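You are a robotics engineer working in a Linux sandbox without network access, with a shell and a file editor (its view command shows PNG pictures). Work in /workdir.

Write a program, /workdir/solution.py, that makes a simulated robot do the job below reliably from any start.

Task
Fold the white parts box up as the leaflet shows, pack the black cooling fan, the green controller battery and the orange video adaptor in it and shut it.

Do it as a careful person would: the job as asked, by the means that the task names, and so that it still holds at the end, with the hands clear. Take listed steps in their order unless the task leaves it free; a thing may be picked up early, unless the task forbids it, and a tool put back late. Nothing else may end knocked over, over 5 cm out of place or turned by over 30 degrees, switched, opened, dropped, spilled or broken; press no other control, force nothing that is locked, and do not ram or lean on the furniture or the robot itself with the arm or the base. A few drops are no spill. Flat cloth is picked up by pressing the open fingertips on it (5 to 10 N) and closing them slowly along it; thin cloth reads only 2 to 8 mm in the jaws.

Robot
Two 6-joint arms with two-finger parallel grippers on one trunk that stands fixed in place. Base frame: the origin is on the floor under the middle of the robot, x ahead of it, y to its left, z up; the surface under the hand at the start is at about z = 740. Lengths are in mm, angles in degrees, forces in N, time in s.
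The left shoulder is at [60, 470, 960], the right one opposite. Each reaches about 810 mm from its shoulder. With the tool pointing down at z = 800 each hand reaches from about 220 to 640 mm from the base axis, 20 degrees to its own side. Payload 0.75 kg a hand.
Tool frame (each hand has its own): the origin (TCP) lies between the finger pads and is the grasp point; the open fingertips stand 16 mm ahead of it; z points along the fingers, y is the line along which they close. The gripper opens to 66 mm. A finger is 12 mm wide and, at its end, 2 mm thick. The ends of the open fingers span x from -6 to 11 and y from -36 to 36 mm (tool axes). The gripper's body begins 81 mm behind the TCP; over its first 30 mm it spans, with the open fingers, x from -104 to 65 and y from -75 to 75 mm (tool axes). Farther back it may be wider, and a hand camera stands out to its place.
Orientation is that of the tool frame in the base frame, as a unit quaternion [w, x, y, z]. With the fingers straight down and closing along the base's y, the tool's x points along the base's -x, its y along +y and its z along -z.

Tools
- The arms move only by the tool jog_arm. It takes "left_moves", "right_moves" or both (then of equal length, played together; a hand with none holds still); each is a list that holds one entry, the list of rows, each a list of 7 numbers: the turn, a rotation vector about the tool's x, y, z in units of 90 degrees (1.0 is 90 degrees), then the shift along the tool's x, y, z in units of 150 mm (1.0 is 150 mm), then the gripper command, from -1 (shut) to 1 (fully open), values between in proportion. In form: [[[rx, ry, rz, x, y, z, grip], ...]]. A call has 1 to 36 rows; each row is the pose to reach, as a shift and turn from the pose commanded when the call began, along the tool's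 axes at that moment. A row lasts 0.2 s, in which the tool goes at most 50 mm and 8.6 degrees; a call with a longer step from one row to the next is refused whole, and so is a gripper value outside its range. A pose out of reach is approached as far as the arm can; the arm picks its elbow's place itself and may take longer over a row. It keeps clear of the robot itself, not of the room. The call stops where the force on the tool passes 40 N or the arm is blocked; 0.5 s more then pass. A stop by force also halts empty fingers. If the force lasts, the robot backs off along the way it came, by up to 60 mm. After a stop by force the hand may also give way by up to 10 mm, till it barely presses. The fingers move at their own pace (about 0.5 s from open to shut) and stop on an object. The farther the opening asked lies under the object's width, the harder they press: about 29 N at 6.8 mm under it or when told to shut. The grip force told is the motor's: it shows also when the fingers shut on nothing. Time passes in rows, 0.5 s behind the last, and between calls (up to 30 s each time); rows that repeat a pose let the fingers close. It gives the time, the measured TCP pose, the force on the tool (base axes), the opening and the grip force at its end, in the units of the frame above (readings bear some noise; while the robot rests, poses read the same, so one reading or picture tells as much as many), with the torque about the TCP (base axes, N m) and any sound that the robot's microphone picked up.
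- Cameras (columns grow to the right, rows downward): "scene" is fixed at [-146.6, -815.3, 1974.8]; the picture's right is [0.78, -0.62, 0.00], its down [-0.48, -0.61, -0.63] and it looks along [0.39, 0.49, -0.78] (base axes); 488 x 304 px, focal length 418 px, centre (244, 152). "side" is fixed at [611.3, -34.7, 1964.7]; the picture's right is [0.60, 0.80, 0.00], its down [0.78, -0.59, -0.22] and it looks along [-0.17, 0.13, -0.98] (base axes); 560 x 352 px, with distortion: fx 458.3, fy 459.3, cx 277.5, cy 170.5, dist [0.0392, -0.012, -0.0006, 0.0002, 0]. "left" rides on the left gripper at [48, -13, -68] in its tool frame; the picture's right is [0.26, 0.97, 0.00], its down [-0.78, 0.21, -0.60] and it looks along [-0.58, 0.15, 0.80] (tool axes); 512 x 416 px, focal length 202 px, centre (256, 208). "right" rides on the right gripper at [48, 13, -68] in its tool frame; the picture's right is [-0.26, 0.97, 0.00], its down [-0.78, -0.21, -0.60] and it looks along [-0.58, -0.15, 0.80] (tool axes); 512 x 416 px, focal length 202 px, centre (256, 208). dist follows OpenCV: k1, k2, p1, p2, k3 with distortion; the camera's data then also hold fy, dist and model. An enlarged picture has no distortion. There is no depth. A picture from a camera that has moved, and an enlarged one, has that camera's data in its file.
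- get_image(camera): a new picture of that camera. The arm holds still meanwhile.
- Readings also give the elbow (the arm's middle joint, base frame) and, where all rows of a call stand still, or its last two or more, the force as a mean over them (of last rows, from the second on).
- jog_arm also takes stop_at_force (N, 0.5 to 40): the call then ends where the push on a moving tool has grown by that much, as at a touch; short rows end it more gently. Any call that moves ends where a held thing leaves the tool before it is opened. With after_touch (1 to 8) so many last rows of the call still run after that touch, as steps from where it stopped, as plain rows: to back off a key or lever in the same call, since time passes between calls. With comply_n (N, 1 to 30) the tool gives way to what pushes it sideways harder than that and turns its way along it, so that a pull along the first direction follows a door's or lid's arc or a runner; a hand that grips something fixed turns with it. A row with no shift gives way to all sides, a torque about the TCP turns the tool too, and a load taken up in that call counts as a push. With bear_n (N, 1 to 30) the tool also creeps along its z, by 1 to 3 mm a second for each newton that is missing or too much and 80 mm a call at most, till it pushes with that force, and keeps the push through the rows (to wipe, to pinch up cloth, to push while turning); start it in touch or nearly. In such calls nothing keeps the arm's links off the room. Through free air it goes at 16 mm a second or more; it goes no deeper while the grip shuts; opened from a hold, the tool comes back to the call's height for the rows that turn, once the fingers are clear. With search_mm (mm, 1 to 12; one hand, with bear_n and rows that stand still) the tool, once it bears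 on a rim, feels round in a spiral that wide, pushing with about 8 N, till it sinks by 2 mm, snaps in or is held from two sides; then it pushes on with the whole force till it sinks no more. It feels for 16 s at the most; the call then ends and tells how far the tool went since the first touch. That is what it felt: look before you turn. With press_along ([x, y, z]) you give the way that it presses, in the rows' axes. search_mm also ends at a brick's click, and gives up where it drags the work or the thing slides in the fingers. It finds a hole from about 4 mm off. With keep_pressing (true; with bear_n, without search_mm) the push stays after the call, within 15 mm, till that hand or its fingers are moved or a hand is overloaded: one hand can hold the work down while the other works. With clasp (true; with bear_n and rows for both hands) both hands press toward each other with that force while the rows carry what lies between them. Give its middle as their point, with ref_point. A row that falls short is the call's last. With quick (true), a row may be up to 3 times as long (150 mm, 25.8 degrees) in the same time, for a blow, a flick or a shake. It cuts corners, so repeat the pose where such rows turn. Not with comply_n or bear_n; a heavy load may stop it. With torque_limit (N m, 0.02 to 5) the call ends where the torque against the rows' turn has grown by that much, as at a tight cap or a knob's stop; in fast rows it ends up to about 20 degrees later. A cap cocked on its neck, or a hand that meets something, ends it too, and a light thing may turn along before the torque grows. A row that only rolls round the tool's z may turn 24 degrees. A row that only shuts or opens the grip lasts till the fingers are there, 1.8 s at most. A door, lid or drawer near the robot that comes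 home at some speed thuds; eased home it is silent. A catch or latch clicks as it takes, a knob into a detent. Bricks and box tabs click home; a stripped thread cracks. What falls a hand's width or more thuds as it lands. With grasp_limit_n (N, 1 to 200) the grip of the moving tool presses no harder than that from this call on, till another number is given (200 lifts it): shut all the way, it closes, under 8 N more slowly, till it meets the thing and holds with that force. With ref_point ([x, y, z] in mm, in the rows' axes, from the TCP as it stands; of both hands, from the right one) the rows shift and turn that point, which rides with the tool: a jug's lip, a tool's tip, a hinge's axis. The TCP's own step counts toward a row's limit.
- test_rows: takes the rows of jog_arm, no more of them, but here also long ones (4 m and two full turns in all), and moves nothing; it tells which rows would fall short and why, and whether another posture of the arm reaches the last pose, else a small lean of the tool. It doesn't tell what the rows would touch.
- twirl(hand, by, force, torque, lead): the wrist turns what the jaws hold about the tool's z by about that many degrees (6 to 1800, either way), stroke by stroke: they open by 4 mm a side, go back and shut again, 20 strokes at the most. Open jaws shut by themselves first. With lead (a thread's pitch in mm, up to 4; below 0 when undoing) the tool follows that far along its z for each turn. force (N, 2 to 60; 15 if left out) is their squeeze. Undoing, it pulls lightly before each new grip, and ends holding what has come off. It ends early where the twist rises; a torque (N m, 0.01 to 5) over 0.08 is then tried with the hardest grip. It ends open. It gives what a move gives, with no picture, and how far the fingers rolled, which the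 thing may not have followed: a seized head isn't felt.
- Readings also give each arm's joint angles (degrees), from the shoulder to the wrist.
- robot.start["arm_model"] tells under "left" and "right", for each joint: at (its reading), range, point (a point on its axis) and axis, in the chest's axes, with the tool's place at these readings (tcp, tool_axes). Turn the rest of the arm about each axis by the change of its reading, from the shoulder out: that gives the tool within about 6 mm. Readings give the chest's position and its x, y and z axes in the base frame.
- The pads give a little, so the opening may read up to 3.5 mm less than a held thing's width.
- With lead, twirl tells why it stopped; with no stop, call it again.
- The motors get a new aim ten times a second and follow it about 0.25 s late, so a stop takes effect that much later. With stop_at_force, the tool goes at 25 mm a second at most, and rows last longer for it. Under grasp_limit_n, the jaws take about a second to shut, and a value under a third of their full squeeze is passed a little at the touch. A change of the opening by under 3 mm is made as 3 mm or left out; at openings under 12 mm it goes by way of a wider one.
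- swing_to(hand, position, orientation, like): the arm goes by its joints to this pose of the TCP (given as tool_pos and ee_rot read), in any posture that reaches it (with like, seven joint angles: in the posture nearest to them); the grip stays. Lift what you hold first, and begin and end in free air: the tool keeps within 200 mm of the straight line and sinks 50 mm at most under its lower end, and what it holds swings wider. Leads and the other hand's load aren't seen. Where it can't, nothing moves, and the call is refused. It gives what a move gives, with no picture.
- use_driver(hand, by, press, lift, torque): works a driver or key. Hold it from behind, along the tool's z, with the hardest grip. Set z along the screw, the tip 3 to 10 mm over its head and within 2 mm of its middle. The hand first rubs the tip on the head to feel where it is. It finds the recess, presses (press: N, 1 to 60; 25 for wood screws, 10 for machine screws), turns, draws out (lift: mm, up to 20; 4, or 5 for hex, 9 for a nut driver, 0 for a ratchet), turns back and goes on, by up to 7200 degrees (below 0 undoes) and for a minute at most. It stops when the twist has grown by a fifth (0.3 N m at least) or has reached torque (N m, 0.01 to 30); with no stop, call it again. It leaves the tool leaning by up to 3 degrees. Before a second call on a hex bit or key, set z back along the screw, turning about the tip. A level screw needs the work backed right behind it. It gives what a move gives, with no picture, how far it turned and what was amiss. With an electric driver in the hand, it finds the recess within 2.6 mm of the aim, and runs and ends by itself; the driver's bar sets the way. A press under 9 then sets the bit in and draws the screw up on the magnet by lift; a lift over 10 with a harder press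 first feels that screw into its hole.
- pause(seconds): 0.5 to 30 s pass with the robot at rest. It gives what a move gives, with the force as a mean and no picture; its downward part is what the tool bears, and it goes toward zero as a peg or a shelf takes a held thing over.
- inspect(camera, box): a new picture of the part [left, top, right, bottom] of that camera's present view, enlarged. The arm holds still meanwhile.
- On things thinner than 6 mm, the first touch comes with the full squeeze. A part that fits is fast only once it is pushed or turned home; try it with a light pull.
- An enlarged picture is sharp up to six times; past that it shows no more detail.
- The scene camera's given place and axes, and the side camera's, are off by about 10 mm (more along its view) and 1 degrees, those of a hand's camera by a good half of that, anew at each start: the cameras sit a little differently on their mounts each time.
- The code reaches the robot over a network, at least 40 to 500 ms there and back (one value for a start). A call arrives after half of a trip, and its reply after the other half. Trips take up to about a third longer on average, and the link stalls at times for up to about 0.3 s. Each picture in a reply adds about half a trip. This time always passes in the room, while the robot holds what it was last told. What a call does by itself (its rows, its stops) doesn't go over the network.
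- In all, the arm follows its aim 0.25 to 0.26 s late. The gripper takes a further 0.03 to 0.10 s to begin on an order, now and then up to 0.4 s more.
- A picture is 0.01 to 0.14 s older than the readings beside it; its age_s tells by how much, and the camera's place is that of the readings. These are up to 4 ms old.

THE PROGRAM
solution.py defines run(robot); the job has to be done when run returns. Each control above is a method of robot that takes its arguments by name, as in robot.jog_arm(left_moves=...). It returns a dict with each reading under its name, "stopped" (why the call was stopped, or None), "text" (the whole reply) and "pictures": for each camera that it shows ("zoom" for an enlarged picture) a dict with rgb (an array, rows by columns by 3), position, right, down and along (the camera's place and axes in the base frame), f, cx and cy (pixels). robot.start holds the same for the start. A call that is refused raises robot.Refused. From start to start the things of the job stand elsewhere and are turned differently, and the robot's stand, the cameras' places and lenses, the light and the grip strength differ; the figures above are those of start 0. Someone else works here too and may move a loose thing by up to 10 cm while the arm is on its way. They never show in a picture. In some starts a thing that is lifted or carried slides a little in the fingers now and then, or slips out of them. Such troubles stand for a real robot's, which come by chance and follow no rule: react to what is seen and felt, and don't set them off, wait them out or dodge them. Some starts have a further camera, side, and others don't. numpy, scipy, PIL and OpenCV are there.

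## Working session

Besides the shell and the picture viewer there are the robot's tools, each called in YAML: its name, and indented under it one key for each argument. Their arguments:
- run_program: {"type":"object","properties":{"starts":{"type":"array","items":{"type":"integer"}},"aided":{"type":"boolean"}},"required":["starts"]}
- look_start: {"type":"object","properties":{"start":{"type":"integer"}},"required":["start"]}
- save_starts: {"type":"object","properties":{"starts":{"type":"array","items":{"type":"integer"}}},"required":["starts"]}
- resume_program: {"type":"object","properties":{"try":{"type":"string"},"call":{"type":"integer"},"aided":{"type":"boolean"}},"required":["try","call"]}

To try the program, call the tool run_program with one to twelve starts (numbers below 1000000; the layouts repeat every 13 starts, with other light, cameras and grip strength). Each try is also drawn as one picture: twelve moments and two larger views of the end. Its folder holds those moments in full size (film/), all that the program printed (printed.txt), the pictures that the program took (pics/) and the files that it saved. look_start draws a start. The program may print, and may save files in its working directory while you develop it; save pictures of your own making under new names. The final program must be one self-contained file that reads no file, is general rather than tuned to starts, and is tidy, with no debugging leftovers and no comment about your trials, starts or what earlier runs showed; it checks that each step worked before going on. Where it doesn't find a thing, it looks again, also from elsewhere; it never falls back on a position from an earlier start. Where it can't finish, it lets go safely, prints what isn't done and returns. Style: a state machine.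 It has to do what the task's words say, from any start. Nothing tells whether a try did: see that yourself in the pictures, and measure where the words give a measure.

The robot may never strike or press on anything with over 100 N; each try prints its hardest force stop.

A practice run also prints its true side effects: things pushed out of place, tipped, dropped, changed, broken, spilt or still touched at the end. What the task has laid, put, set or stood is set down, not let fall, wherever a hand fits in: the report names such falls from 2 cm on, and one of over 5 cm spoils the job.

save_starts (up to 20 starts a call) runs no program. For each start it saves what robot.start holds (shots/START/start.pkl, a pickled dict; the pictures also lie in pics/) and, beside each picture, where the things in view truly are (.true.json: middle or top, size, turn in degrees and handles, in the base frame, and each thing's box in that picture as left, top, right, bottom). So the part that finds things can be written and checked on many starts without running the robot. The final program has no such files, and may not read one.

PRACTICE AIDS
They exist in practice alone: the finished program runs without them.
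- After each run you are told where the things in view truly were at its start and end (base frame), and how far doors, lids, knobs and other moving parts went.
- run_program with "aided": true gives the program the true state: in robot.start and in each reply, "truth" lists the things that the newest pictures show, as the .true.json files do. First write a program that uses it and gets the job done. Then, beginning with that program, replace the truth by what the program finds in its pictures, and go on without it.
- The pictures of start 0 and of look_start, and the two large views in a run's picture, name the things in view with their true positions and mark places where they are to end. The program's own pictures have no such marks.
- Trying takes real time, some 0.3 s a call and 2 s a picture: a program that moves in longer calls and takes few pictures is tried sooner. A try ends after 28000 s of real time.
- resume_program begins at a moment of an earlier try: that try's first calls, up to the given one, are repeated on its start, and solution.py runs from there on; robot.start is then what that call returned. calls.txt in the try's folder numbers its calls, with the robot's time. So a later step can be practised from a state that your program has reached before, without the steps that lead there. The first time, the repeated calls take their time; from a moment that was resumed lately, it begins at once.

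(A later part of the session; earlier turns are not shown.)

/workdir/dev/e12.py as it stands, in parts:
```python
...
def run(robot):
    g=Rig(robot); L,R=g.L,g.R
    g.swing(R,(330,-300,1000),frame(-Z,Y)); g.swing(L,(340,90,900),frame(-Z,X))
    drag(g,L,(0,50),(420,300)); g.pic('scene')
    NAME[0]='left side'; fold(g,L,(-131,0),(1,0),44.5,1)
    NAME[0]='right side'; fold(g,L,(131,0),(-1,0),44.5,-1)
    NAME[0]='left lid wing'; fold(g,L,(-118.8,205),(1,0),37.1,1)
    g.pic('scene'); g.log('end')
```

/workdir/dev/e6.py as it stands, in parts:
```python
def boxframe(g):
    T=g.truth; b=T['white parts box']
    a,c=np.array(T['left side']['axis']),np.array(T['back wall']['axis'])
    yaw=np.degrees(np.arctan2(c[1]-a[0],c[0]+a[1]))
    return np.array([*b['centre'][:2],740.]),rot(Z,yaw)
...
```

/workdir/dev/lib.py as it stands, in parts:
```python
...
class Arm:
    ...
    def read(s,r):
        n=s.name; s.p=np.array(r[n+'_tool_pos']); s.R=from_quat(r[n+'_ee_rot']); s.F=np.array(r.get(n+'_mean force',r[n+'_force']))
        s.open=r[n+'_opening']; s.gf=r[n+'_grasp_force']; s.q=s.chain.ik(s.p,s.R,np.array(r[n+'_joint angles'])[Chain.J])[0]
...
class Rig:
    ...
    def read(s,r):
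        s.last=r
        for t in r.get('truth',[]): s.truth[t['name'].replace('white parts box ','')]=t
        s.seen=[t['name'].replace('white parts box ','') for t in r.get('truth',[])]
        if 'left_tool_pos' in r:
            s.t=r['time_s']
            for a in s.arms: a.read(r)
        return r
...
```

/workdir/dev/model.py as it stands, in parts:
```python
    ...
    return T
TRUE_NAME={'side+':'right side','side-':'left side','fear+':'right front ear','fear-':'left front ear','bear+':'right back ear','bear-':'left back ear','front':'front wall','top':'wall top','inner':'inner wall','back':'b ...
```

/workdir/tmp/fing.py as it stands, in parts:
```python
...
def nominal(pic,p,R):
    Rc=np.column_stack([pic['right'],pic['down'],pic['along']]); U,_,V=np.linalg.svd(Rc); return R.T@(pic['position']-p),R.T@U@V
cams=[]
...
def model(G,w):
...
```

View /workdir/tmp/m.png

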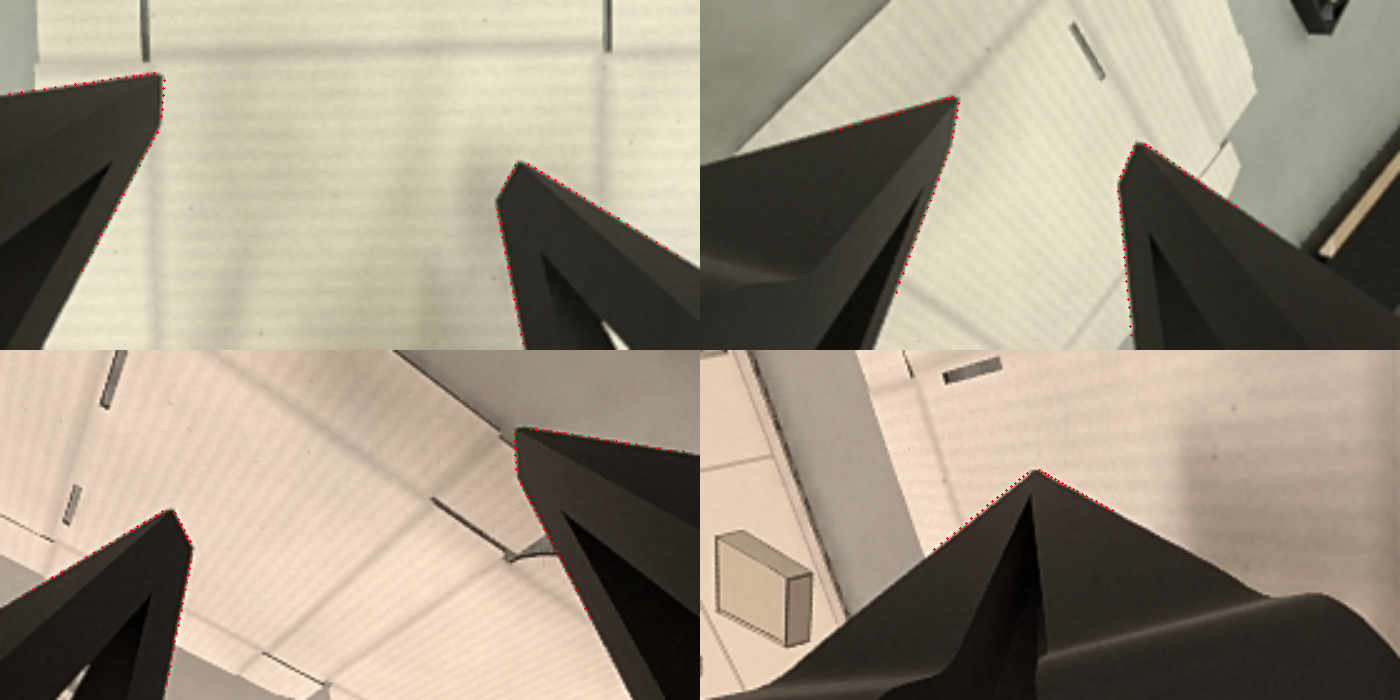

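```bash
cd /workdir; mkdir -p src; cat > src/a_geom.py <<'EOF'
import copy

import cv2
import numpy as np
from scipy.ndimage import map_coordinates
from scipy.optimize import least_squares
from scipy.spatial.transform import Rotation

# ---------------------------------------------------------------- geometry (mm, degrees, N)

X, Y, Z = np.eye(3)
TABLE = 740.0


def vec(*values):
    return np.array(values, float)


def unit(v):
    v = np.asarray(v, float)
    return v / np.linalg.norm(v, axis=-1, keepdims=True)


def sin(angle):
    return np.sin(np.radians(angle))


def cos(angle):
    return np.cos(np.radians(angle))


def wrap(angle, period=360.0):
    return (angle + period / 2) % period - period / 2


def rot(axis, angle):
    x, y, z = unit(axis)
    k = np.array([[0, -z, y], [z, 0, -x], [-y, x, 0]])
    return np.eye(3) + sin(angle) * k + (1 - cos(angle)) * (k @ k)


def rotvec(R):
    return np.degrees(Rotation.from_matrix(R).as_rotvec())


def from_rotvec(v):
    return Rotation.from_rotvec(np.radians(v)).as_matrix()


def from_quat(q):
    return Rotation.from_quat([q[1], q[2], q[3], q[0]]).as_matrix()


def to_quat(R):
    return np.roll(Rotation.from_matrix(R).as_quat(), 1).tolist()


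def orthonormal(M):
    u, _, vt = np.linalg.svd(M)
    return u @ vt


def frame(z, y):
    """The axes of a tool whose fingers point along z and close along y."""
    z = unit(z)
    y = unit(y - z * np.dot(y, z))
    return np.column_stack([np.cross(y, z), y, z])


class Failed(Exception):
    """A step did not work."""


class Chain:
    """Kinematics of one arm, from the robot's own model of it."""
    JOINTS = [0, 1, 3, 4, 5, 6]

    def __init__(self, model, chest):
        self.zero = np.array(model['at'], float)[self.JOINTS]
        self.range = np.array(model['range'], float)[self.JOINTS]
        self.points = np.array(model['point'])[self.JOINTS] + chest
        self.axes = unit(model['axis'])[self.JOINTS]
        self.tcp = np.array(model['tcp']) + chest
        self.tool = orthonormal(np.array(model['tool_axes']).T)

    def corrected(self, error):
        """The arm as it truly is. error: joint offsets, shift and turn of the base, shift and turn of the tool."""
        new, turn, shoulder = copy.copy(self), from_rotvec(error[9:12]), self.points[1]
        new.zero = self.zero - error[:6]
        new.points = (self.points - shoulder) @ turn.T + shoulder + error[6:9]
        new.axes = self.axes @ turn.T
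        new.tcp = turn @ (self.tcp + self.tool @ error[12:15] - shoulder) + shoulder + error[6:9]
        new.tool = turn @ self.tool @ from_rotvec(error[15:18])
        return new

    def links(self, q):
        """The tool's pose, and the place and axis of each joint."""
        R, t, points, axes = np.eye(3), np.zeros(3), [], []
        for point, axis, angle in zip(self.points, self.axes, q - self.zero):
            points.append(R @ point + t)
            axes.append(R @ axis)
            turn = rot(axis, angle)
            t, R = t + R @ (point - turn @ point), R @ turn
        return R @ self.tcp + t, R @ self.tool, np.array(points), np.array(axes)

    def pose(self, q):
        return self.links(q)[:2]

    def solve(self, p, R, q):
        """The joint angles near q for a pose, and by how much they miss it."""
        q = np.array(q, float)
        for _ in range(40):
            here, axes_here, points, axes = self.links(q)
            miss = np.r_[p - here, 3 * rotvec(R @ axes_here.T)]
            if np.abs(miss).max() < 0.01:
                break
            J = np.vstack([np.radians(np.cross(axes, here - points).T), 3 * axes.T])
            step = np.linalg.solve(J.T @ J + 1e-3 * np.eye(6), J.T @ miss)
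            q += step * min(1, 15 / np.abs(step).max())
        return q, np.abs(miss).max()

    def margin(self, q):
        return np.minimum(q - self.range[:, 0], self.range[:, 1] - q).min()

EOF
cat > src/b_box.py <<'EOF'

# ---------------------------------------------------------------- the box

CARD = 2.8


def mirrored(outline):
    return [(-u, v) for u, v in reversed(outline)]


def symmetric(outline):
    return outline + mirrored(outline)


SIDE = [(86.5, -73.2), (131, -73.2), (131, 73.2), (86.5, 73.2)]
FRONT_EAR = [(89, -73.2), (89, -131.3), (119, -131.3), (129, -113), (129, -73.2)]
BACK_EAR = [(129, 73.2), (129, 106.5), (118, 125.6), (89, 125.6), (89, 73.2)]
WING = [(81.7, 129), (91, 133.5), (100, 142), (110, 155), (118.8, 169), (118.8, 244), (81.7, 257.3)]
SLOT = [(29.7, -72.5), (29.7, -67.5), (66.5, -67.5), (66.5, -72.5)]

# The flat blank in the floor's axes (u across, v toward the lid).
# name: the panel it hangs on, the middle of the crease, the way from there onto it, the outline
PANELS = {
    'floor': (None, (0, 0), (0, 1), symmetric([(86.5, -76.6), (86.5, 76.6)])),
    'side+': ('floor', (86.5, 0), (1, 0), SIDE),
    'side-': ('floor', (-86.5, 0), (-1, 0), mirrored(SIDE)),
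    'front ear+': ('side+', (109, -73.2), (0, -1), FRONT_EAR),
    'front ear-': ('side-', (-109, -73.2), (0, -1), mirrored(FRONT_EAR)),
    'back ear+': ('side+', (109, 73.2), (0, 1), BACK_EAR),
    'back ear-': ('side-', (-109, 73.2), (0, 1), mirrored(BACK_EAR)),
    'front': ('floor', (0, -76.6), (0, -1), symmetric([(86.5, -121.7), (86.5, -76.6)])),
    'top': ('front', (0, -121.7), (0, -1), symmetric([(83.5, -128.4), (83.5, -121.7)])),
    'inner': ('top', (0, -128.4), (0, -1),
              symmetric([(31, -171), (31.5, -174), (64, -174), (64.5, -171), (80.4, -171), (83.5, -128.4)])),
    'back': ('floor', (0, 76.6), (0, 1), symmetric([(86, 76.6), (86, 121.7)])),
    'lid': ('back', (0, 121.7), (0, 1), symmetric([(81.7, 121.7), (81.7, 264.8)])),
    'wing+': ('lid', (81.7, 203), (1, 0), WING),
    'wing-': ('lid', (-81.7, 203), (-1, 0), mirrored(WING)),
    'flap': ('lid', (0, 264.8), (0, 1), symmetric([(77, 264.8), (65.5, 301.3)])),
}


def ancestry(name):
    return [name] + ancestry(PANELS[name][0]) if name else []


def outline_samples(name, step=4.0):
    """Points along a panel's outline: place, outward normal, and whether the card is cut there."""
    shapes = [np.float32(panel[3]) for panel in PANELS.values()]
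    _, crease, way, outline = PANELS[name]
    rows = []
    for loop in [outline] + ([SLOT, mirrored(SLOT)] if name == 'floor' else []):
        for a, b in zip(np.array(loop, float), np.roll(loop, -1, axis=0)):
            normal, count = unit(b - a)[::-1] * (1, -1), int(np.linalg.norm(b - a) // step)
            for point in a + (b - a) * (np.arange(count)[:, None] + 0.5) / count:
                beyond = tuple(map(float, point + normal / 2))
                cut = loop is not outline or not any(cv2.pointPolygonTest(s, beyond, False) > 0 for s in shapes)
                if cut or abs(np.dot(point - crease, way)) < 0.1:
                    rows.append([*point, CARD / 2, *normal, 0, cut])
    rows = np.array(rows)
    return rows[:, :3], rows[:, 3:6], rows[:, 6] > 0


SAMPLES = {name: outline_samples(name) for name in PANELS}


class Box:
    """Where the box lies and how far each crease is folded."""

    def __init__(self, x, y, yaw):
        self.middle, self.yaw = vec(x, y, TABLE), yaw
        self.angle = {name: 0.0 for name in PANELS}

    @property
    def axes(self):
        return rot(Z, self.yaw)

    def at(self, u, v, height=0.0):
        return self.middle + self.axes @ (u, v, height)

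    def local(self, point):
        return (point - self.middle) @ self.axes

    def placed(self, x, y, yaw):
        new = Box(x, y, yaw)
        new.angle = dict(self.angle)
        return new

    def frames(self):
        """For each panel, the turn and shift that take its flat coordinates into the room."""
        frames = {'floor': (self.axes, self.middle)}
        for name, (parent, crease, way, _) in list(PANELS.items())[1:]:
            turn, pivot = rot(np.cross((*way, 0), Z), self.angle[name]), vec(*crease, CARD / 2)
            R, t = frames[parent]
            frames[name] = R @ turn, R @ (pivot - turn @ pivot) + t
        return frames

    def corners(self):
        return np.vstack([np.c_[PANELS[name][3], np.full(len(PANELS[name][3]), CARD / 2)] @ R.T + t
                          for name, (R, t) in self.frames().items()])

    def hides(self, eye, points):
        """Which of the points the card hides from the eye."""
        hidden = np.zeros(len(points), bool)
        for name, (R, t) in self.frames().items():
            start, ends = (eye - t) @ R - Z * CARD / 2, (points - t) @ R - Z * CARD / 2
            behind = ends[:, 2] * np.sign(start[2]) < -0.6 * CARD
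            hits = start[:2] + (ends[behind] - start)[:, :2] * (start[2] / (start[2] - ends[behind, 2:]))
            hull = cv2.convexHull(np.float32(PANELS[name][3]))[:, 0]
            normals = unit(np.roll(hull, -1, axis=0) - hull)[:, ::-1] * (1, -1)
            hidden[behind] |= (hits @ normals.T - (hull * normals).sum(1)).max(1) < 1.5
        return hidden

    def edges(self, eye):
        """The edges that show from the eye: points, tangents, the way to the darker side, whether that way is
        certain, and the panel of each."""
        parts = []
        for name, (R, t) in self.frames().items():
            points, normals, cut = SAMPLES[name]
            points, normals = points @ R.T + t, normals @ R.T
            face = R[:, 2] * np.sign(R[:, 2] @ (eye - points[0]))
            rim_shows = cut & (((eye - points) * normals).sum(1) > 0)
            on_table = cut & (points[:, 2] < TABLE + 2 * CARD) & (abs(face[2]) > 0.98)
            darker = np.where(rim_shows[:, None], normals - face, normals)
            keep = cut | (abs(self.angle[name]) > 35)
            columns = points + face * CARD / 2, np.cross(face, normals), darker, rim_shows | on_table
            parts.append([column[keep] for column in (*columns, np.full(len(cut), name, object))])
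        columns = [np.concatenate(column) for column in zip(*parts)]
        shown = ~self.hides(eye, columns[0])
        return [column[shown] for column in columns]

EOF
cat > src/c_vision.py <<'EOF'

# ---------------------------------------------------------------- vision

class View:
    """A picture, with the place and the axes (right, down, along) of its camera."""

    def __init__(self, picture, place=None, axes=None):
        self.rgb, self.focal = picture['rgb'], picture['f']
        self.centre = vec(picture['cx'], picture['cy']) - 0.5
        told = np.column_stack([picture['right'], picture['down'], picture['along']])
        self.place = np.array(picture['position'], float) if place is None else place
        self.axes = orthonormal(told) if axes is None else axes
        grey = cv2.GaussianBlur(self.rgb.astype(np.float32).mean(2), (0, 0), 0.7)
        self.grey = grey / np.percentile(grey, 88)
        dark = cv2.morphologyEx(np.uint8(self.grey < 0.38), cv2.MORPH_OPEN, np.ones((7, 7), np.uint8))
        self.usable = cv2.erode(1 - dark, np.ones((7, 7), np.uint8), borderValue=0)

    def project(self, points):
        seen = (points - self.place) @ self.axes
        return seen[..., :2] / np.maximum(seen[..., 2:], 1.0) * self.focal + self.centre

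    def ray_to(self, pixels, height):
        """Where the rays through these pixels reach that height."""
        rays = np.concatenate([(pixels - self.centre) / self.focal, np.ones_like(pixels[..., :1])], -1) @ self.axes.T
        return self.place + rays * (height - self.place[2]) / np.minimum(rays[..., 2:], -1e-3)

    def sample(self, image, pixels, order=1):
        return map_coordinates(image, [pixels[..., 1], pixels[..., 0]], order=order)

    def normals(self, points, tangents, darker):
        """The edges' pixels, and their normals in the picture, toward the darker side."""
        pixels = self.project(points)
        normals = unit(self.project(points + tangents * 0.3) - pixels + 1e-9)[:, ::-1] * (1, -1)
        side = ((self.project(points + darker * 0.3) - pixels) * normals).sum(1)
        return pixels, normals * np.where(side < 0, -1, 1)[:, None]

    def steps(self, pixels, normals, certain, reach, masked=True, least=0.02):
        """How far along its normal the picture's edge lies from each pixel (nan if there is none)."""
        offsets = np.arange(-reach - 0.75, reach + 0.76, 0.25)
        line = pixels[:, None] + normals[:, None] * offsets[:, None]
        grey = self.sample(self.grey, line)
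        drop = grey[:, :-4] - grey[:, 4:]
        drop = np.where(certain[:, None], drop, np.abs(drop))
        if masked:
            drop *= self.sample(self.usable, line[:, 2:-2], 0)
        before, here, after = drop[:, :-2], drop[:, 1:-1], drop[:, 2:]
        peaks = (here >= before) & (here > after) & (here > least)
        score = peaks * np.minimum(here, 4 * least) * np.exp(-(offsets[3:-3] / reach) ** 2)
        best = score.argmax(1)
        return np.where(score.max(1) > 0, offsets[3:-3][best], np.nan)

    def leverage(self, points, normals):
        """By how many pixels along its normal each point moves for a millimetre in the room."""
        seen = (points - self.place) @ self.axes
        depth = np.maximum(seen[:, 2:], 1.0)
        return np.c_[normals, -(normals * seen[:, :2] / depth).sum(1)] * self.focal / depth @ self.axes.T

    def move(self, shift, turn):
        self.place, self.axes = self.place + shift, from_rotvec(turn) @ self.axes


def twist_columns(points, leverage, pivot):
    """Pixels moved for a shift (mm) and for a turn about the pivot (degrees)."""
    return np.c_[leverage, np.radians(np.cross(points - pivot, leverage))]


def robust_step(J, offsets, reach, prior, moved):
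    """One Gauss-Newton step that ignores stray edges and keeps the total near zero by the prior's information."""
    found = ~np.isnan(offsets)
    J, offsets, step = J[found], offsets[found], np.zeros(len(moved))
    noise = max(0.7, reach / 3)
    for _ in range(4):
        weight = 1 / (noise ** 2 + (offsets - J @ step) ** 2) ** 2 * noise ** 2
        information = J.T @ (J * weight[:, None])
        step = np.linalg.solve(information + prior, J.T @ (weight * offsets) - prior @ moved)
    return step, information


def search_box(view, box, shift, turn, step, count=1):
    """The best places for the box within that shift and turn of where it is thought to be."""
    scale = view.focal / np.linalg.norm(box.middle - view.place)
    slope = np.dstack([cv2.Sobel(view.grey, cv2.CV_32F, *d, scale=1 / 8) for d in ((1, 0), (0, 1))])
    slope *= view.usable[..., None] / (np.linalg.norm(slope, axis=2, keepdims=True) + 0.03)
    slope = np.pad(cv2.GaussianBlur(slope, (0, 0), max(1.0, 0.6 * step * scale)), ((1, 1), (1, 1), (0, 0)))
    steps, turns = np.arange(-(shift // step), shift // step + 1) * step, step / 3
    shifts = np.stack(np.meshgrid(steps, steps, [0.0]), -1).reshape(-1, 3)
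    found = []
    for yaw in box.yaw + np.arange(-(turn // turns), turn // turns + 1) * turns:
        points, tangents, darker, certain, _ = box.placed(*box.middle[:2], yaw).edges(view.place)
        use = np.flatnonzero(certain)[::1 + int(step // 4)]
        normals = view.normals(points[use], tangents[use], darker[use])[1]
        pixels = np.clip(view.project(points[use] + shifts[:, None]) + 1.5, 0, vec(*slope.shape[1::-1]) - 1)
        score = -np.einsum('spk,pk->s', slope[pixels[..., 1].astype(int), pixels[..., 0].astype(int)], normals)
        found.append((score.max(), *(box.middle + shifts[score.argmax()])[:2], yaw))
    return [box.placed(*place) for _, *place in sorted(found, reverse=True)[:count]]


def measure_edges(view, box, reach):
    """The box's edges in the picture: points, leverage, distance to the true edge, and panels."""
    points, tangents, darker, certain, names = box.edges(view.place)
    pixels, normals = view.normals(points, tangents, darker)
    use = view.sample(view.usable, pixels, 0) > 0
    offsets = view.steps(pixels[use], normals[use], certain[use], reach)
    return points[use], view.leverage(points[use], normals[use]), offsets, names[use]


def fit_camera(view, box, reaches):
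    """Moves the view's camera till the box fits its picture. Gives the number of edge points that fit,
    their share, and the information that they hold."""
    prior, moved = np.diag(1 / vec(40, 40, 40, 8, 8, 8) ** 2), np.zeros(6)
    for reach in reaches:
        points, leverage, offsets, _ = measure_edges(view, box, reach)
        step, information = robust_step(-twist_columns(points, leverage, view.place), offsets, reach, prior, moved)
        view.move(step[:3], step[3:])
        moved += step
    fitting = np.sum(np.abs(offsets) < 0.8)
    return fitting, fitting / max(len(offsets), 1), information


def finger_outline(opening):
    """The outline of the fingertips as the hand's camera sees it, in the tool's axes."""
    rows = []
    for side in (-1, 1):
        inside = vec(0, side * (opening / 2 + 2), 6)
        for start, way, lengths in (((7.0, 0.3, 16), (0.213, 0.414, -1), np.arange(2, 30, 1.5)),
                                    ((-3.2, 0, 16), (-0.324, 0.081, -1), np.arange(2, 30, 1.5)),
                                    ((-3.2, 0, 16), (1, 0, 0), np.linspace(1.5, 8.7, 6))):
            for length in lengths:
                point = (np.add(start, np.multiply(way, length)) + Y * opening / 2) * (1, side, 1)
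                rows.append([*point, *np.multiply(way, (1, side, 1)), *(inside - point)])
    return np.hsplit(np.array(rows), 3)


def fit_mount(shots, place, axes):
    """Where a hand's camera sits on the tool, from pictures of the fingers. shots: (picture, opening)."""
    views = [(View(picture, place, axes), finger_outline(opening)) for picture, opening in shots]
    prior, moved = np.diag(1 / vec(6, 6, 6, 0.4, 0.4, 0.4) ** 2), np.zeros(6)
    for reach in (16, 16, 12, 8, 5, 3, 2, 2):
        rows, offsets = [], []
        for view, (points, tangents, darker) in views:
            pixels, normals = view.normals(points, tangents, darker)
            offsets.append(view.steps(pixels, normals, np.ones(len(points), bool), reach, False, 0.1))
            rows.append(-twist_columns(points, view.leverage(points, normals), view.place))
        step = robust_step(np.vstack(rows), np.concatenate(offsets), reach, prior, moved)[0]
        moved += step
        for view, _ in views:
            view.move(step[:3], step[3:])
    return view.place, view.axes, np.mean(np.abs(np.concatenate(offsets)) < 1)

EOF
cat > tmp/v.py <<'EOF'
import sys,pickle,time,json,glob
for f in('a_geom','b_box','c_vision'): exec(open(f'/workdir/src/{f}.py').read())
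np.set_printoptions(precision=2,suppress=True,linewidth=200)
TRUE={'floor':'','side+':' right side','side-':' left side','front ear+':' right front ear','front ear-':' left front ear','back ear+':' right back ear','back ear-':' left back ear','front':' front wall','top':' wall top','inner':' inner wall','back':' back wall','lid':' lid','wing+':' right lid wing','wing-':' left lid wing','flap':' lid flap'}
def draw(view,box,k=2):
    im=cv2.resize(view.rgb,None,fx=k,fy=k); P,T,D,c,n=box.edges(view.place)
    for q,cc in zip((view.project(P)+.5)*k,c):
        if abs(q).max()<5000: cv2.circle(im,(int(q[0]),int(q[1])),1,(255,0,0) if cc else (0,0,255),-1)
    return im
EOF
cat > tmp/t.py <<'EOF'
exec(open('tmp/v.py').read())
for s in range(13):
    st=pickle.load(open(f'shots/{s}/start.pkl','rb')); T={t['name']:t for f in glob.glob(f'shots/{s}/pics/*.true.json') for t in json.load(open(f))['things']}['white parts box']
    t=time.time(); v=View(st['pictures']['scene']); b=search_box(v,Box(440,150,0),330,180,15)[0]; b=search_box(v,b,15,6,4)[0]
    out=f"{s} {b.middle[:2]-T['centre'][:2]} {wrap(b.yaw-T['yaw']):.1f} {time.time()-t:.1f}s {fit_camera(v,b,(3,2,2))[:2]}"
    for h in('left','right'):
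        p=st['pictures'][h]; v=View(p); R=from_quat(st[h+'_ee_rot']); m=fit_mount([(p,66)],R.T@(v.place-st[h+'_tool_pos']),R.T@v.axes); out+=f' {m[0]} {m[2]:.2f}'
    print(out)
EOF
python3 tmp/t.py
```

```text
0 [24. -7.] -1.3 2.1s (np.int64(492), np.float64(0.9781312127236581)) [ 48.01 -12.98 -64.92] 1.00 [ 36.48   7.7  -60.21] 0.68
1 [-13.  -6.] -0.7 3.0s (np.int64(486), np.float64(0.9662027833001988)) [ 50.14 -12.06 -69.66] 1.00 [ 49.81  12.5  -68.36] 0.97
2 [-2. 30.] -0.7 3.0s (np.int64(493), np.float64(0.9801192842942346)) [ 43.97 -13.3  -62.24] 1.00 [ 47.9   12.46 -71.39] 0.97
3 [  8. -10.] 0.3 2.9s (np.int64(456), np.float64(0.9722814498933902)) [ 39.6  -11.93 -54.59] 1.00 [ 53.93  15.77 -71.3 ] 0.89
4 [ 1. 18.] -0.7 2.1s (np.int64(345), np.float64(0.9400544959128065)) [ 40.44  -8.17 -63.77] 1.00 [ 46.91  13.24 -66.96] 0.99
5 [ 11. -11.] 0.0 2.0s (np.int64(476), np.float64(0.9774127310061602)) [ 46.53 -16.65 -76.66] 1.00 [ 39.24  11.32 -62.98] 0.97
6 [  6. -11.] -1.0 2.3s (np.int64(441), np.float64(0.9692307692307692)) [ 54.39 -11.7  -72.92] 1.00 [ 51.77  12.53 -67.94] 1.00
7 [ 5. 27.] 0.0 2.1s (np.int64(481), np.float64(0.9562624254473161)) [ 44.97  -7.86 -64.65] 1.00 [ 46.24  14.9  -73.57] 0.98
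8 [-20.  35.] 0.7 2.2s (np.int64(454), np.float64(0.9742489270386266)) [ 39.4  -13.68 -66.18] 1.00 [ 51.69  11.01 -70.96] 0.94
9 [11. 11.] 2.7 2.2s (np.int64(488), np.float64(0.9701789264413518)) [ 50.34 -10.22 -70.62] 1.00 [ 45.73   8.97 -75.66] 1.00
10 [ 6. -3.] 0.0 2.3s (np.int64(491), np.float64(0.9761431411530815)) [ 53.3  -10.49 -74.16] 1.00 [ 52.17  17.94 -71.57] 1.00
11 [-14.  22.] 0.0 2.4s (np.int64(491), np.float64(0.9761431411530815)) [ 45.76 -16.04 -71.57] 1.00 [ 41.43  14.21 -63.28] 0.99
12 [-20.  52.] 0.7 2.2s (np.int64(451), np.float64(0.8966202783300199)) [ 48.24  -9.75 -68.43] 1.00 [ 50.55   9.12 -73.31] 0.97
```

```bash
cd /workdir; cat > tmp/t.py <<'EOF'
exec(open('tmp/v.py').read())
for s in (0,1,2,3,6):
    st=pickle.load(open(f'shots/{s}/start.pkl','rb')); rec=pickle.load(open(f'runs/022_start{s}/rec.pkl','rb'))
    for h in('left','right'):
        ch=Chain(st['arm_model'][h],np.array(st['chest position'])); rs=[r for r in rec if r['arm']==h]
        q0=np.array(st[h+'_joint angles'])[Chain.JOINTS]; dq=ch.solve(np.array(st[h+'_tool_pos']),from_quat(st[h+'_ee_rot']),q0)[0]-q0
        Q=np.array([r['q'] for r in rs]); C=np.array([r['qc'] for r in rs]); E=(C-Q)[1:]; D=np.diff(C,axis=0); S=np.sign(D)
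        G=[]
        for r in rs[1:]:
            p,R,P,A=ch.links(r['q']); pts=[(1,(P[1]+P[2])/2,.8),(2,(P[2]+P[3])/2,.33),(3,(P[3]+P[4])/2,.42),(4,P[5],.12),(5,p+R@[-10,0,-110],.8)]
            G.append([sum(A[j]@np.cross((c-P[j])/1000,[0,0,-9.81*m]) for k,c,m in pts if k>=j) for j in range(6)])
        G=np.array(G); out=[]
        for j in range(6):
            ok=np.abs(D[:,j])>2; A=np.c_[S[:,j],G[:,j]][ok] if 0<j<5 else S[ok,j][:,None]; x=np.linalg.lstsq(A,E[ok,j],rcond=None)[0]; out.append(f'{x} {np.std(A@x-E[ok,j]):.2f}')
        print(s,h[0],np.abs(dq).max().round(2),' | '.join(out))
print(st['left_ee_rot'],st['left_tool_pos'],st['pictures']['left']['right'],G[:3])
EOF
python3 tmp/t.py
```

```text
0 l 0.07 [0.12] 0.07 | [ 0.78 -0.13] 0.12 | [ 0.39 -0.11] 0.15 | [ 0.11 -0.89] 0.18 | [0.27 0.12] 0.19 | [0.17] 0.23
0 r 0.15 [-0.04] 0.16 | [ 1.02 -0.14] 0.15 | [ 0.46 -0.11] 0.32 | [ 0.22 -1.14] 0.17 | [ 0.03 -0.46] 0.24 | [0.24] 0.14
1 l 0.1 [0.05] 0.11 | [ 0.8  -0.14] 0.09 | [ 0.45 -0.11] 0.10 | [ 0.19 -0.79] 0.12 | [ 0.29 -0.57] 0.13 | [0.29] 0.12
1 r 0.09 [0.02] 0.07 | [ 0.86 -0.14] 0.09 | [ 0.33 -0.1 ] 0.28 | [ 0.19 -0.87] 0.18 | [0.24 0.04] 0.19 | [0.23] 0.16
2 l 0.1 [0.06] 0.14 | [ 0.83 -0.14] 0.10 | [ 0.33 -0.11] 0.18 | [ 0.24 -0.6 ] 0.23 | [ 0.15 -0.08] 0.29 | [0.17] 0.26
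2 r 0.07 [-0.03] 0.08 | [ 1.   -0.14] 0.09 | [ 0.55 -0.11] 0.14 | [ 0.17 -0.71] 0.18 | [ 0.29 -0.49] 0.10 | [0.13] 0.18
3 l 0.08 [0.08] 0.10 | [ 0.7  -0.13] 0.12 | [ 0.47 -0.11] 0.13 | [ 0.17 -0.63] 0.10 | [ 0.27 -0.21] 0.16 | [0.29] 0.11
3 r 0.14 [0.02] 0.07 | [ 0.94 -0.15] 0.14 | [ 0.44 -0.08] 0.28 | [ 0.15 -0.64] 0.15 | [ 0.33 -0.65] 0.24 | [0.17] 0.21
6 l 0.08 [0.15] 0.08 | [ 0.6  -0.13] 0.13 | [ 0.52 -0.13] 0.10 | [ 0.34 -0.21] 0.33 | [ 0.22 -0.29] 0.14 | [0.06] 0.41
6 r 0.11 [-0.03] 0.09 | [ 1.16 -0.13] 0.11 | [ 0.77 -0.12] 0.17 | [ 0.17 -0.7 ] 0.22 | [ 0.45 -0.26] 0.36 | [0.07] 0.18
[-0.008, 0.001, 1.0, 0.004] [426.0, 327.8, 980.4] [-0.25  0.97  0.01] [[ 0.    9.54  4.36  0.06  0.4  -0.04]
 [ 0.   10.09  4.41  0.17  0.33 -0.04]
 [ 0.   10.15  4.48  0.06  0.46 -0.04]]<string>:21: RuntimeWarning: invalid value encountered in divide
```

```bash
cd /workdir; cat > tmp/t.py <<'EOF'
exec(open('tmp/v.py').read())
data=[]
for s in (0,1,2,3,6):
    st=pickle.load(open(f'shots/{s}/start.pkl','rb')); rec=pickle.load(open(f'runs/022_start{s}/rec.pkl','rb'))
    for h in('left','right'):
        ch=Chain(st['arm_model'][h],np.array(st['chest position'])); rs=[r for r in rec if r['arm']==h]
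        Q=np.array([r['q'] for r in rs]); C=np.array([r['qc'] for r in rs]); E=(C-Q)[1:]; D=np.diff(C,axis=0); G=[]
        for r in rs[1:]:
            p,R,P,A=ch.links(r['q']); pts=[(1,(P[1]+P[2])/2,.8),(2,(P[2]+P[3])/2,.33),(3,(P[3]+P[4])/2,.42),(4,P[5],.12),(5,p+R@[-10,0,-110],.8)]
            G.append([sum(A[j]@np.cross((c-P[j])/1000,[0,0,-9.81*m]) for k,c,m in pts if k>=j) for j in range(6)])
        data.append((E,D,np.array(G)))
for j in range(6):
    def f(x): return np.concatenate([(x[0]*G[:,j]+x[3]+np.sign(D[:,j])*(x[1]+x[2]*abs(G[:,j]))*x[4+i]-E[:,j])[abs(D[:,j])>2] for i,(E,D,G) in enumerate(data)]+[(x[4:]-1)*.3,x[:4]*.01])
    r=least_squares(f,np.r_[0,.3,0,0,np.ones(10)],loss='soft_l1',f_scale=.1); print(j,np.round(r.x[:4],3).tolist(),r.x[4:],np.std(r.fun).round(2),np.median(abs(r.fun)).round(2),'G',np.percentile(np.concatenate([G[:,j] for E,D,G in data]),[5,50,95]))
print(data[2][0],data[2][1])
EOF
python3 tmp/t.py
```

```text
0 [0.0, 0.073, -0.0, 0.012] [1.24 0.86 0.98 0.77 1.03 0.55 1.11 0.73 1.35 0.81] 0.12 0.06 G [0. 0. 0.]
1 [-0.137, 0.292, 0.07, -0.041] [0.98 1.05 0.96 0.94 0.95 1.05 0.93 0.99 0.94 1.17] 0.11 0.05 G [ 4.79  8.85 10.18]
2 [-0.071, 0.099, 0.108, -0.137] [0.92 0.87 1.   0.59 0.72 0.99 1.08 0.72 1.23 1.35] 0.2 0.09 G [2.61 3.88 4.47]
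3 [-0.607, 0.195, 0.18, 0.033] [0.7  1.11 0.95 1.02 1.2  0.98 0.79 0.66 1.13 1.05] 0.19 0.1 G [-0.39  0.07  0.37]
4 [-0.289, 0.279, 0.013, -0.019] [0.78 0.25 1.02 0.78 0.47 1.   0.98 1.12 0.79 1.69] 0.22 0.12 G [-0.41  0.13  0.47]
5 [-1.585, 0.296, -3.214, 0.009] [0.61 1.32 1.14 1.1  0.96 0.71 1.03 0.95 0.79 0.95] 0.22 0.12 G [-0.05  0.01  0.05]
[[-0.15 -0.55 -0.81 -0.36  0.01  0.17]
 [-0.04 -0.5   0.11 -0.37 -0.25 -0.52]
 [ 0.01 -1.97  0.15  0.25 -0.22 -0.38]
 [-0.09 -0.33 -0.96 -0.37 -0.31 -0.04]
 [ 0.21 -1.78 -0.09 -0.2  -0.12  0.4 ]
 [-0.16 -0.35 -0.85  0.24  0.47 -0.44]
 [ 0.1  -1.59  0.21  0.33 -0.61  0.26]
 [ 0.07 -0.27 -0.63 -0.36 -0.37 -0.32]
 [ 0.17 -0.29 -0.92  0.08  0.61  0.28]
 [-0.09 -1.97  0.06  0.48 -0.18 -0.22]
 [-0.18 -1.69  0.02  0.57 -0.04  0.2 ]] [[  21.09   -0.08   -3.22   -0.94   -5.77   45.92]
 [ -21.66    4.84    8.81  -19.43  -19.94 -126.95]
 [ -15.15  -16.57   29.98   11.78  -21.36  -24.03]
 [   4.85    5.58   -8.57  -13.8    -8.76    2.69]
 [   8.19  -11.49   14.92   18.37  -18.61  231.79]
 [ -23.08   20.05  -31.62   24.58   64.67 -134.38]
 [   0.67  -39.64   48.4    11.8   -55.25   68.78]
 [   7.25   10.86   -3.18  -57.59   -2.44 -167.54]
 [   0.93   35.94  -59.4    37.92   71.76   92.95]
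 [ -20.89  -14.73   29.41   24.68  -34.18  -73.74]
 [  -7.85  -18.37   23.69   20.8   -29.06  190.41]]<string>:21: RuntimeWarning: invalid value encountered in divide
```

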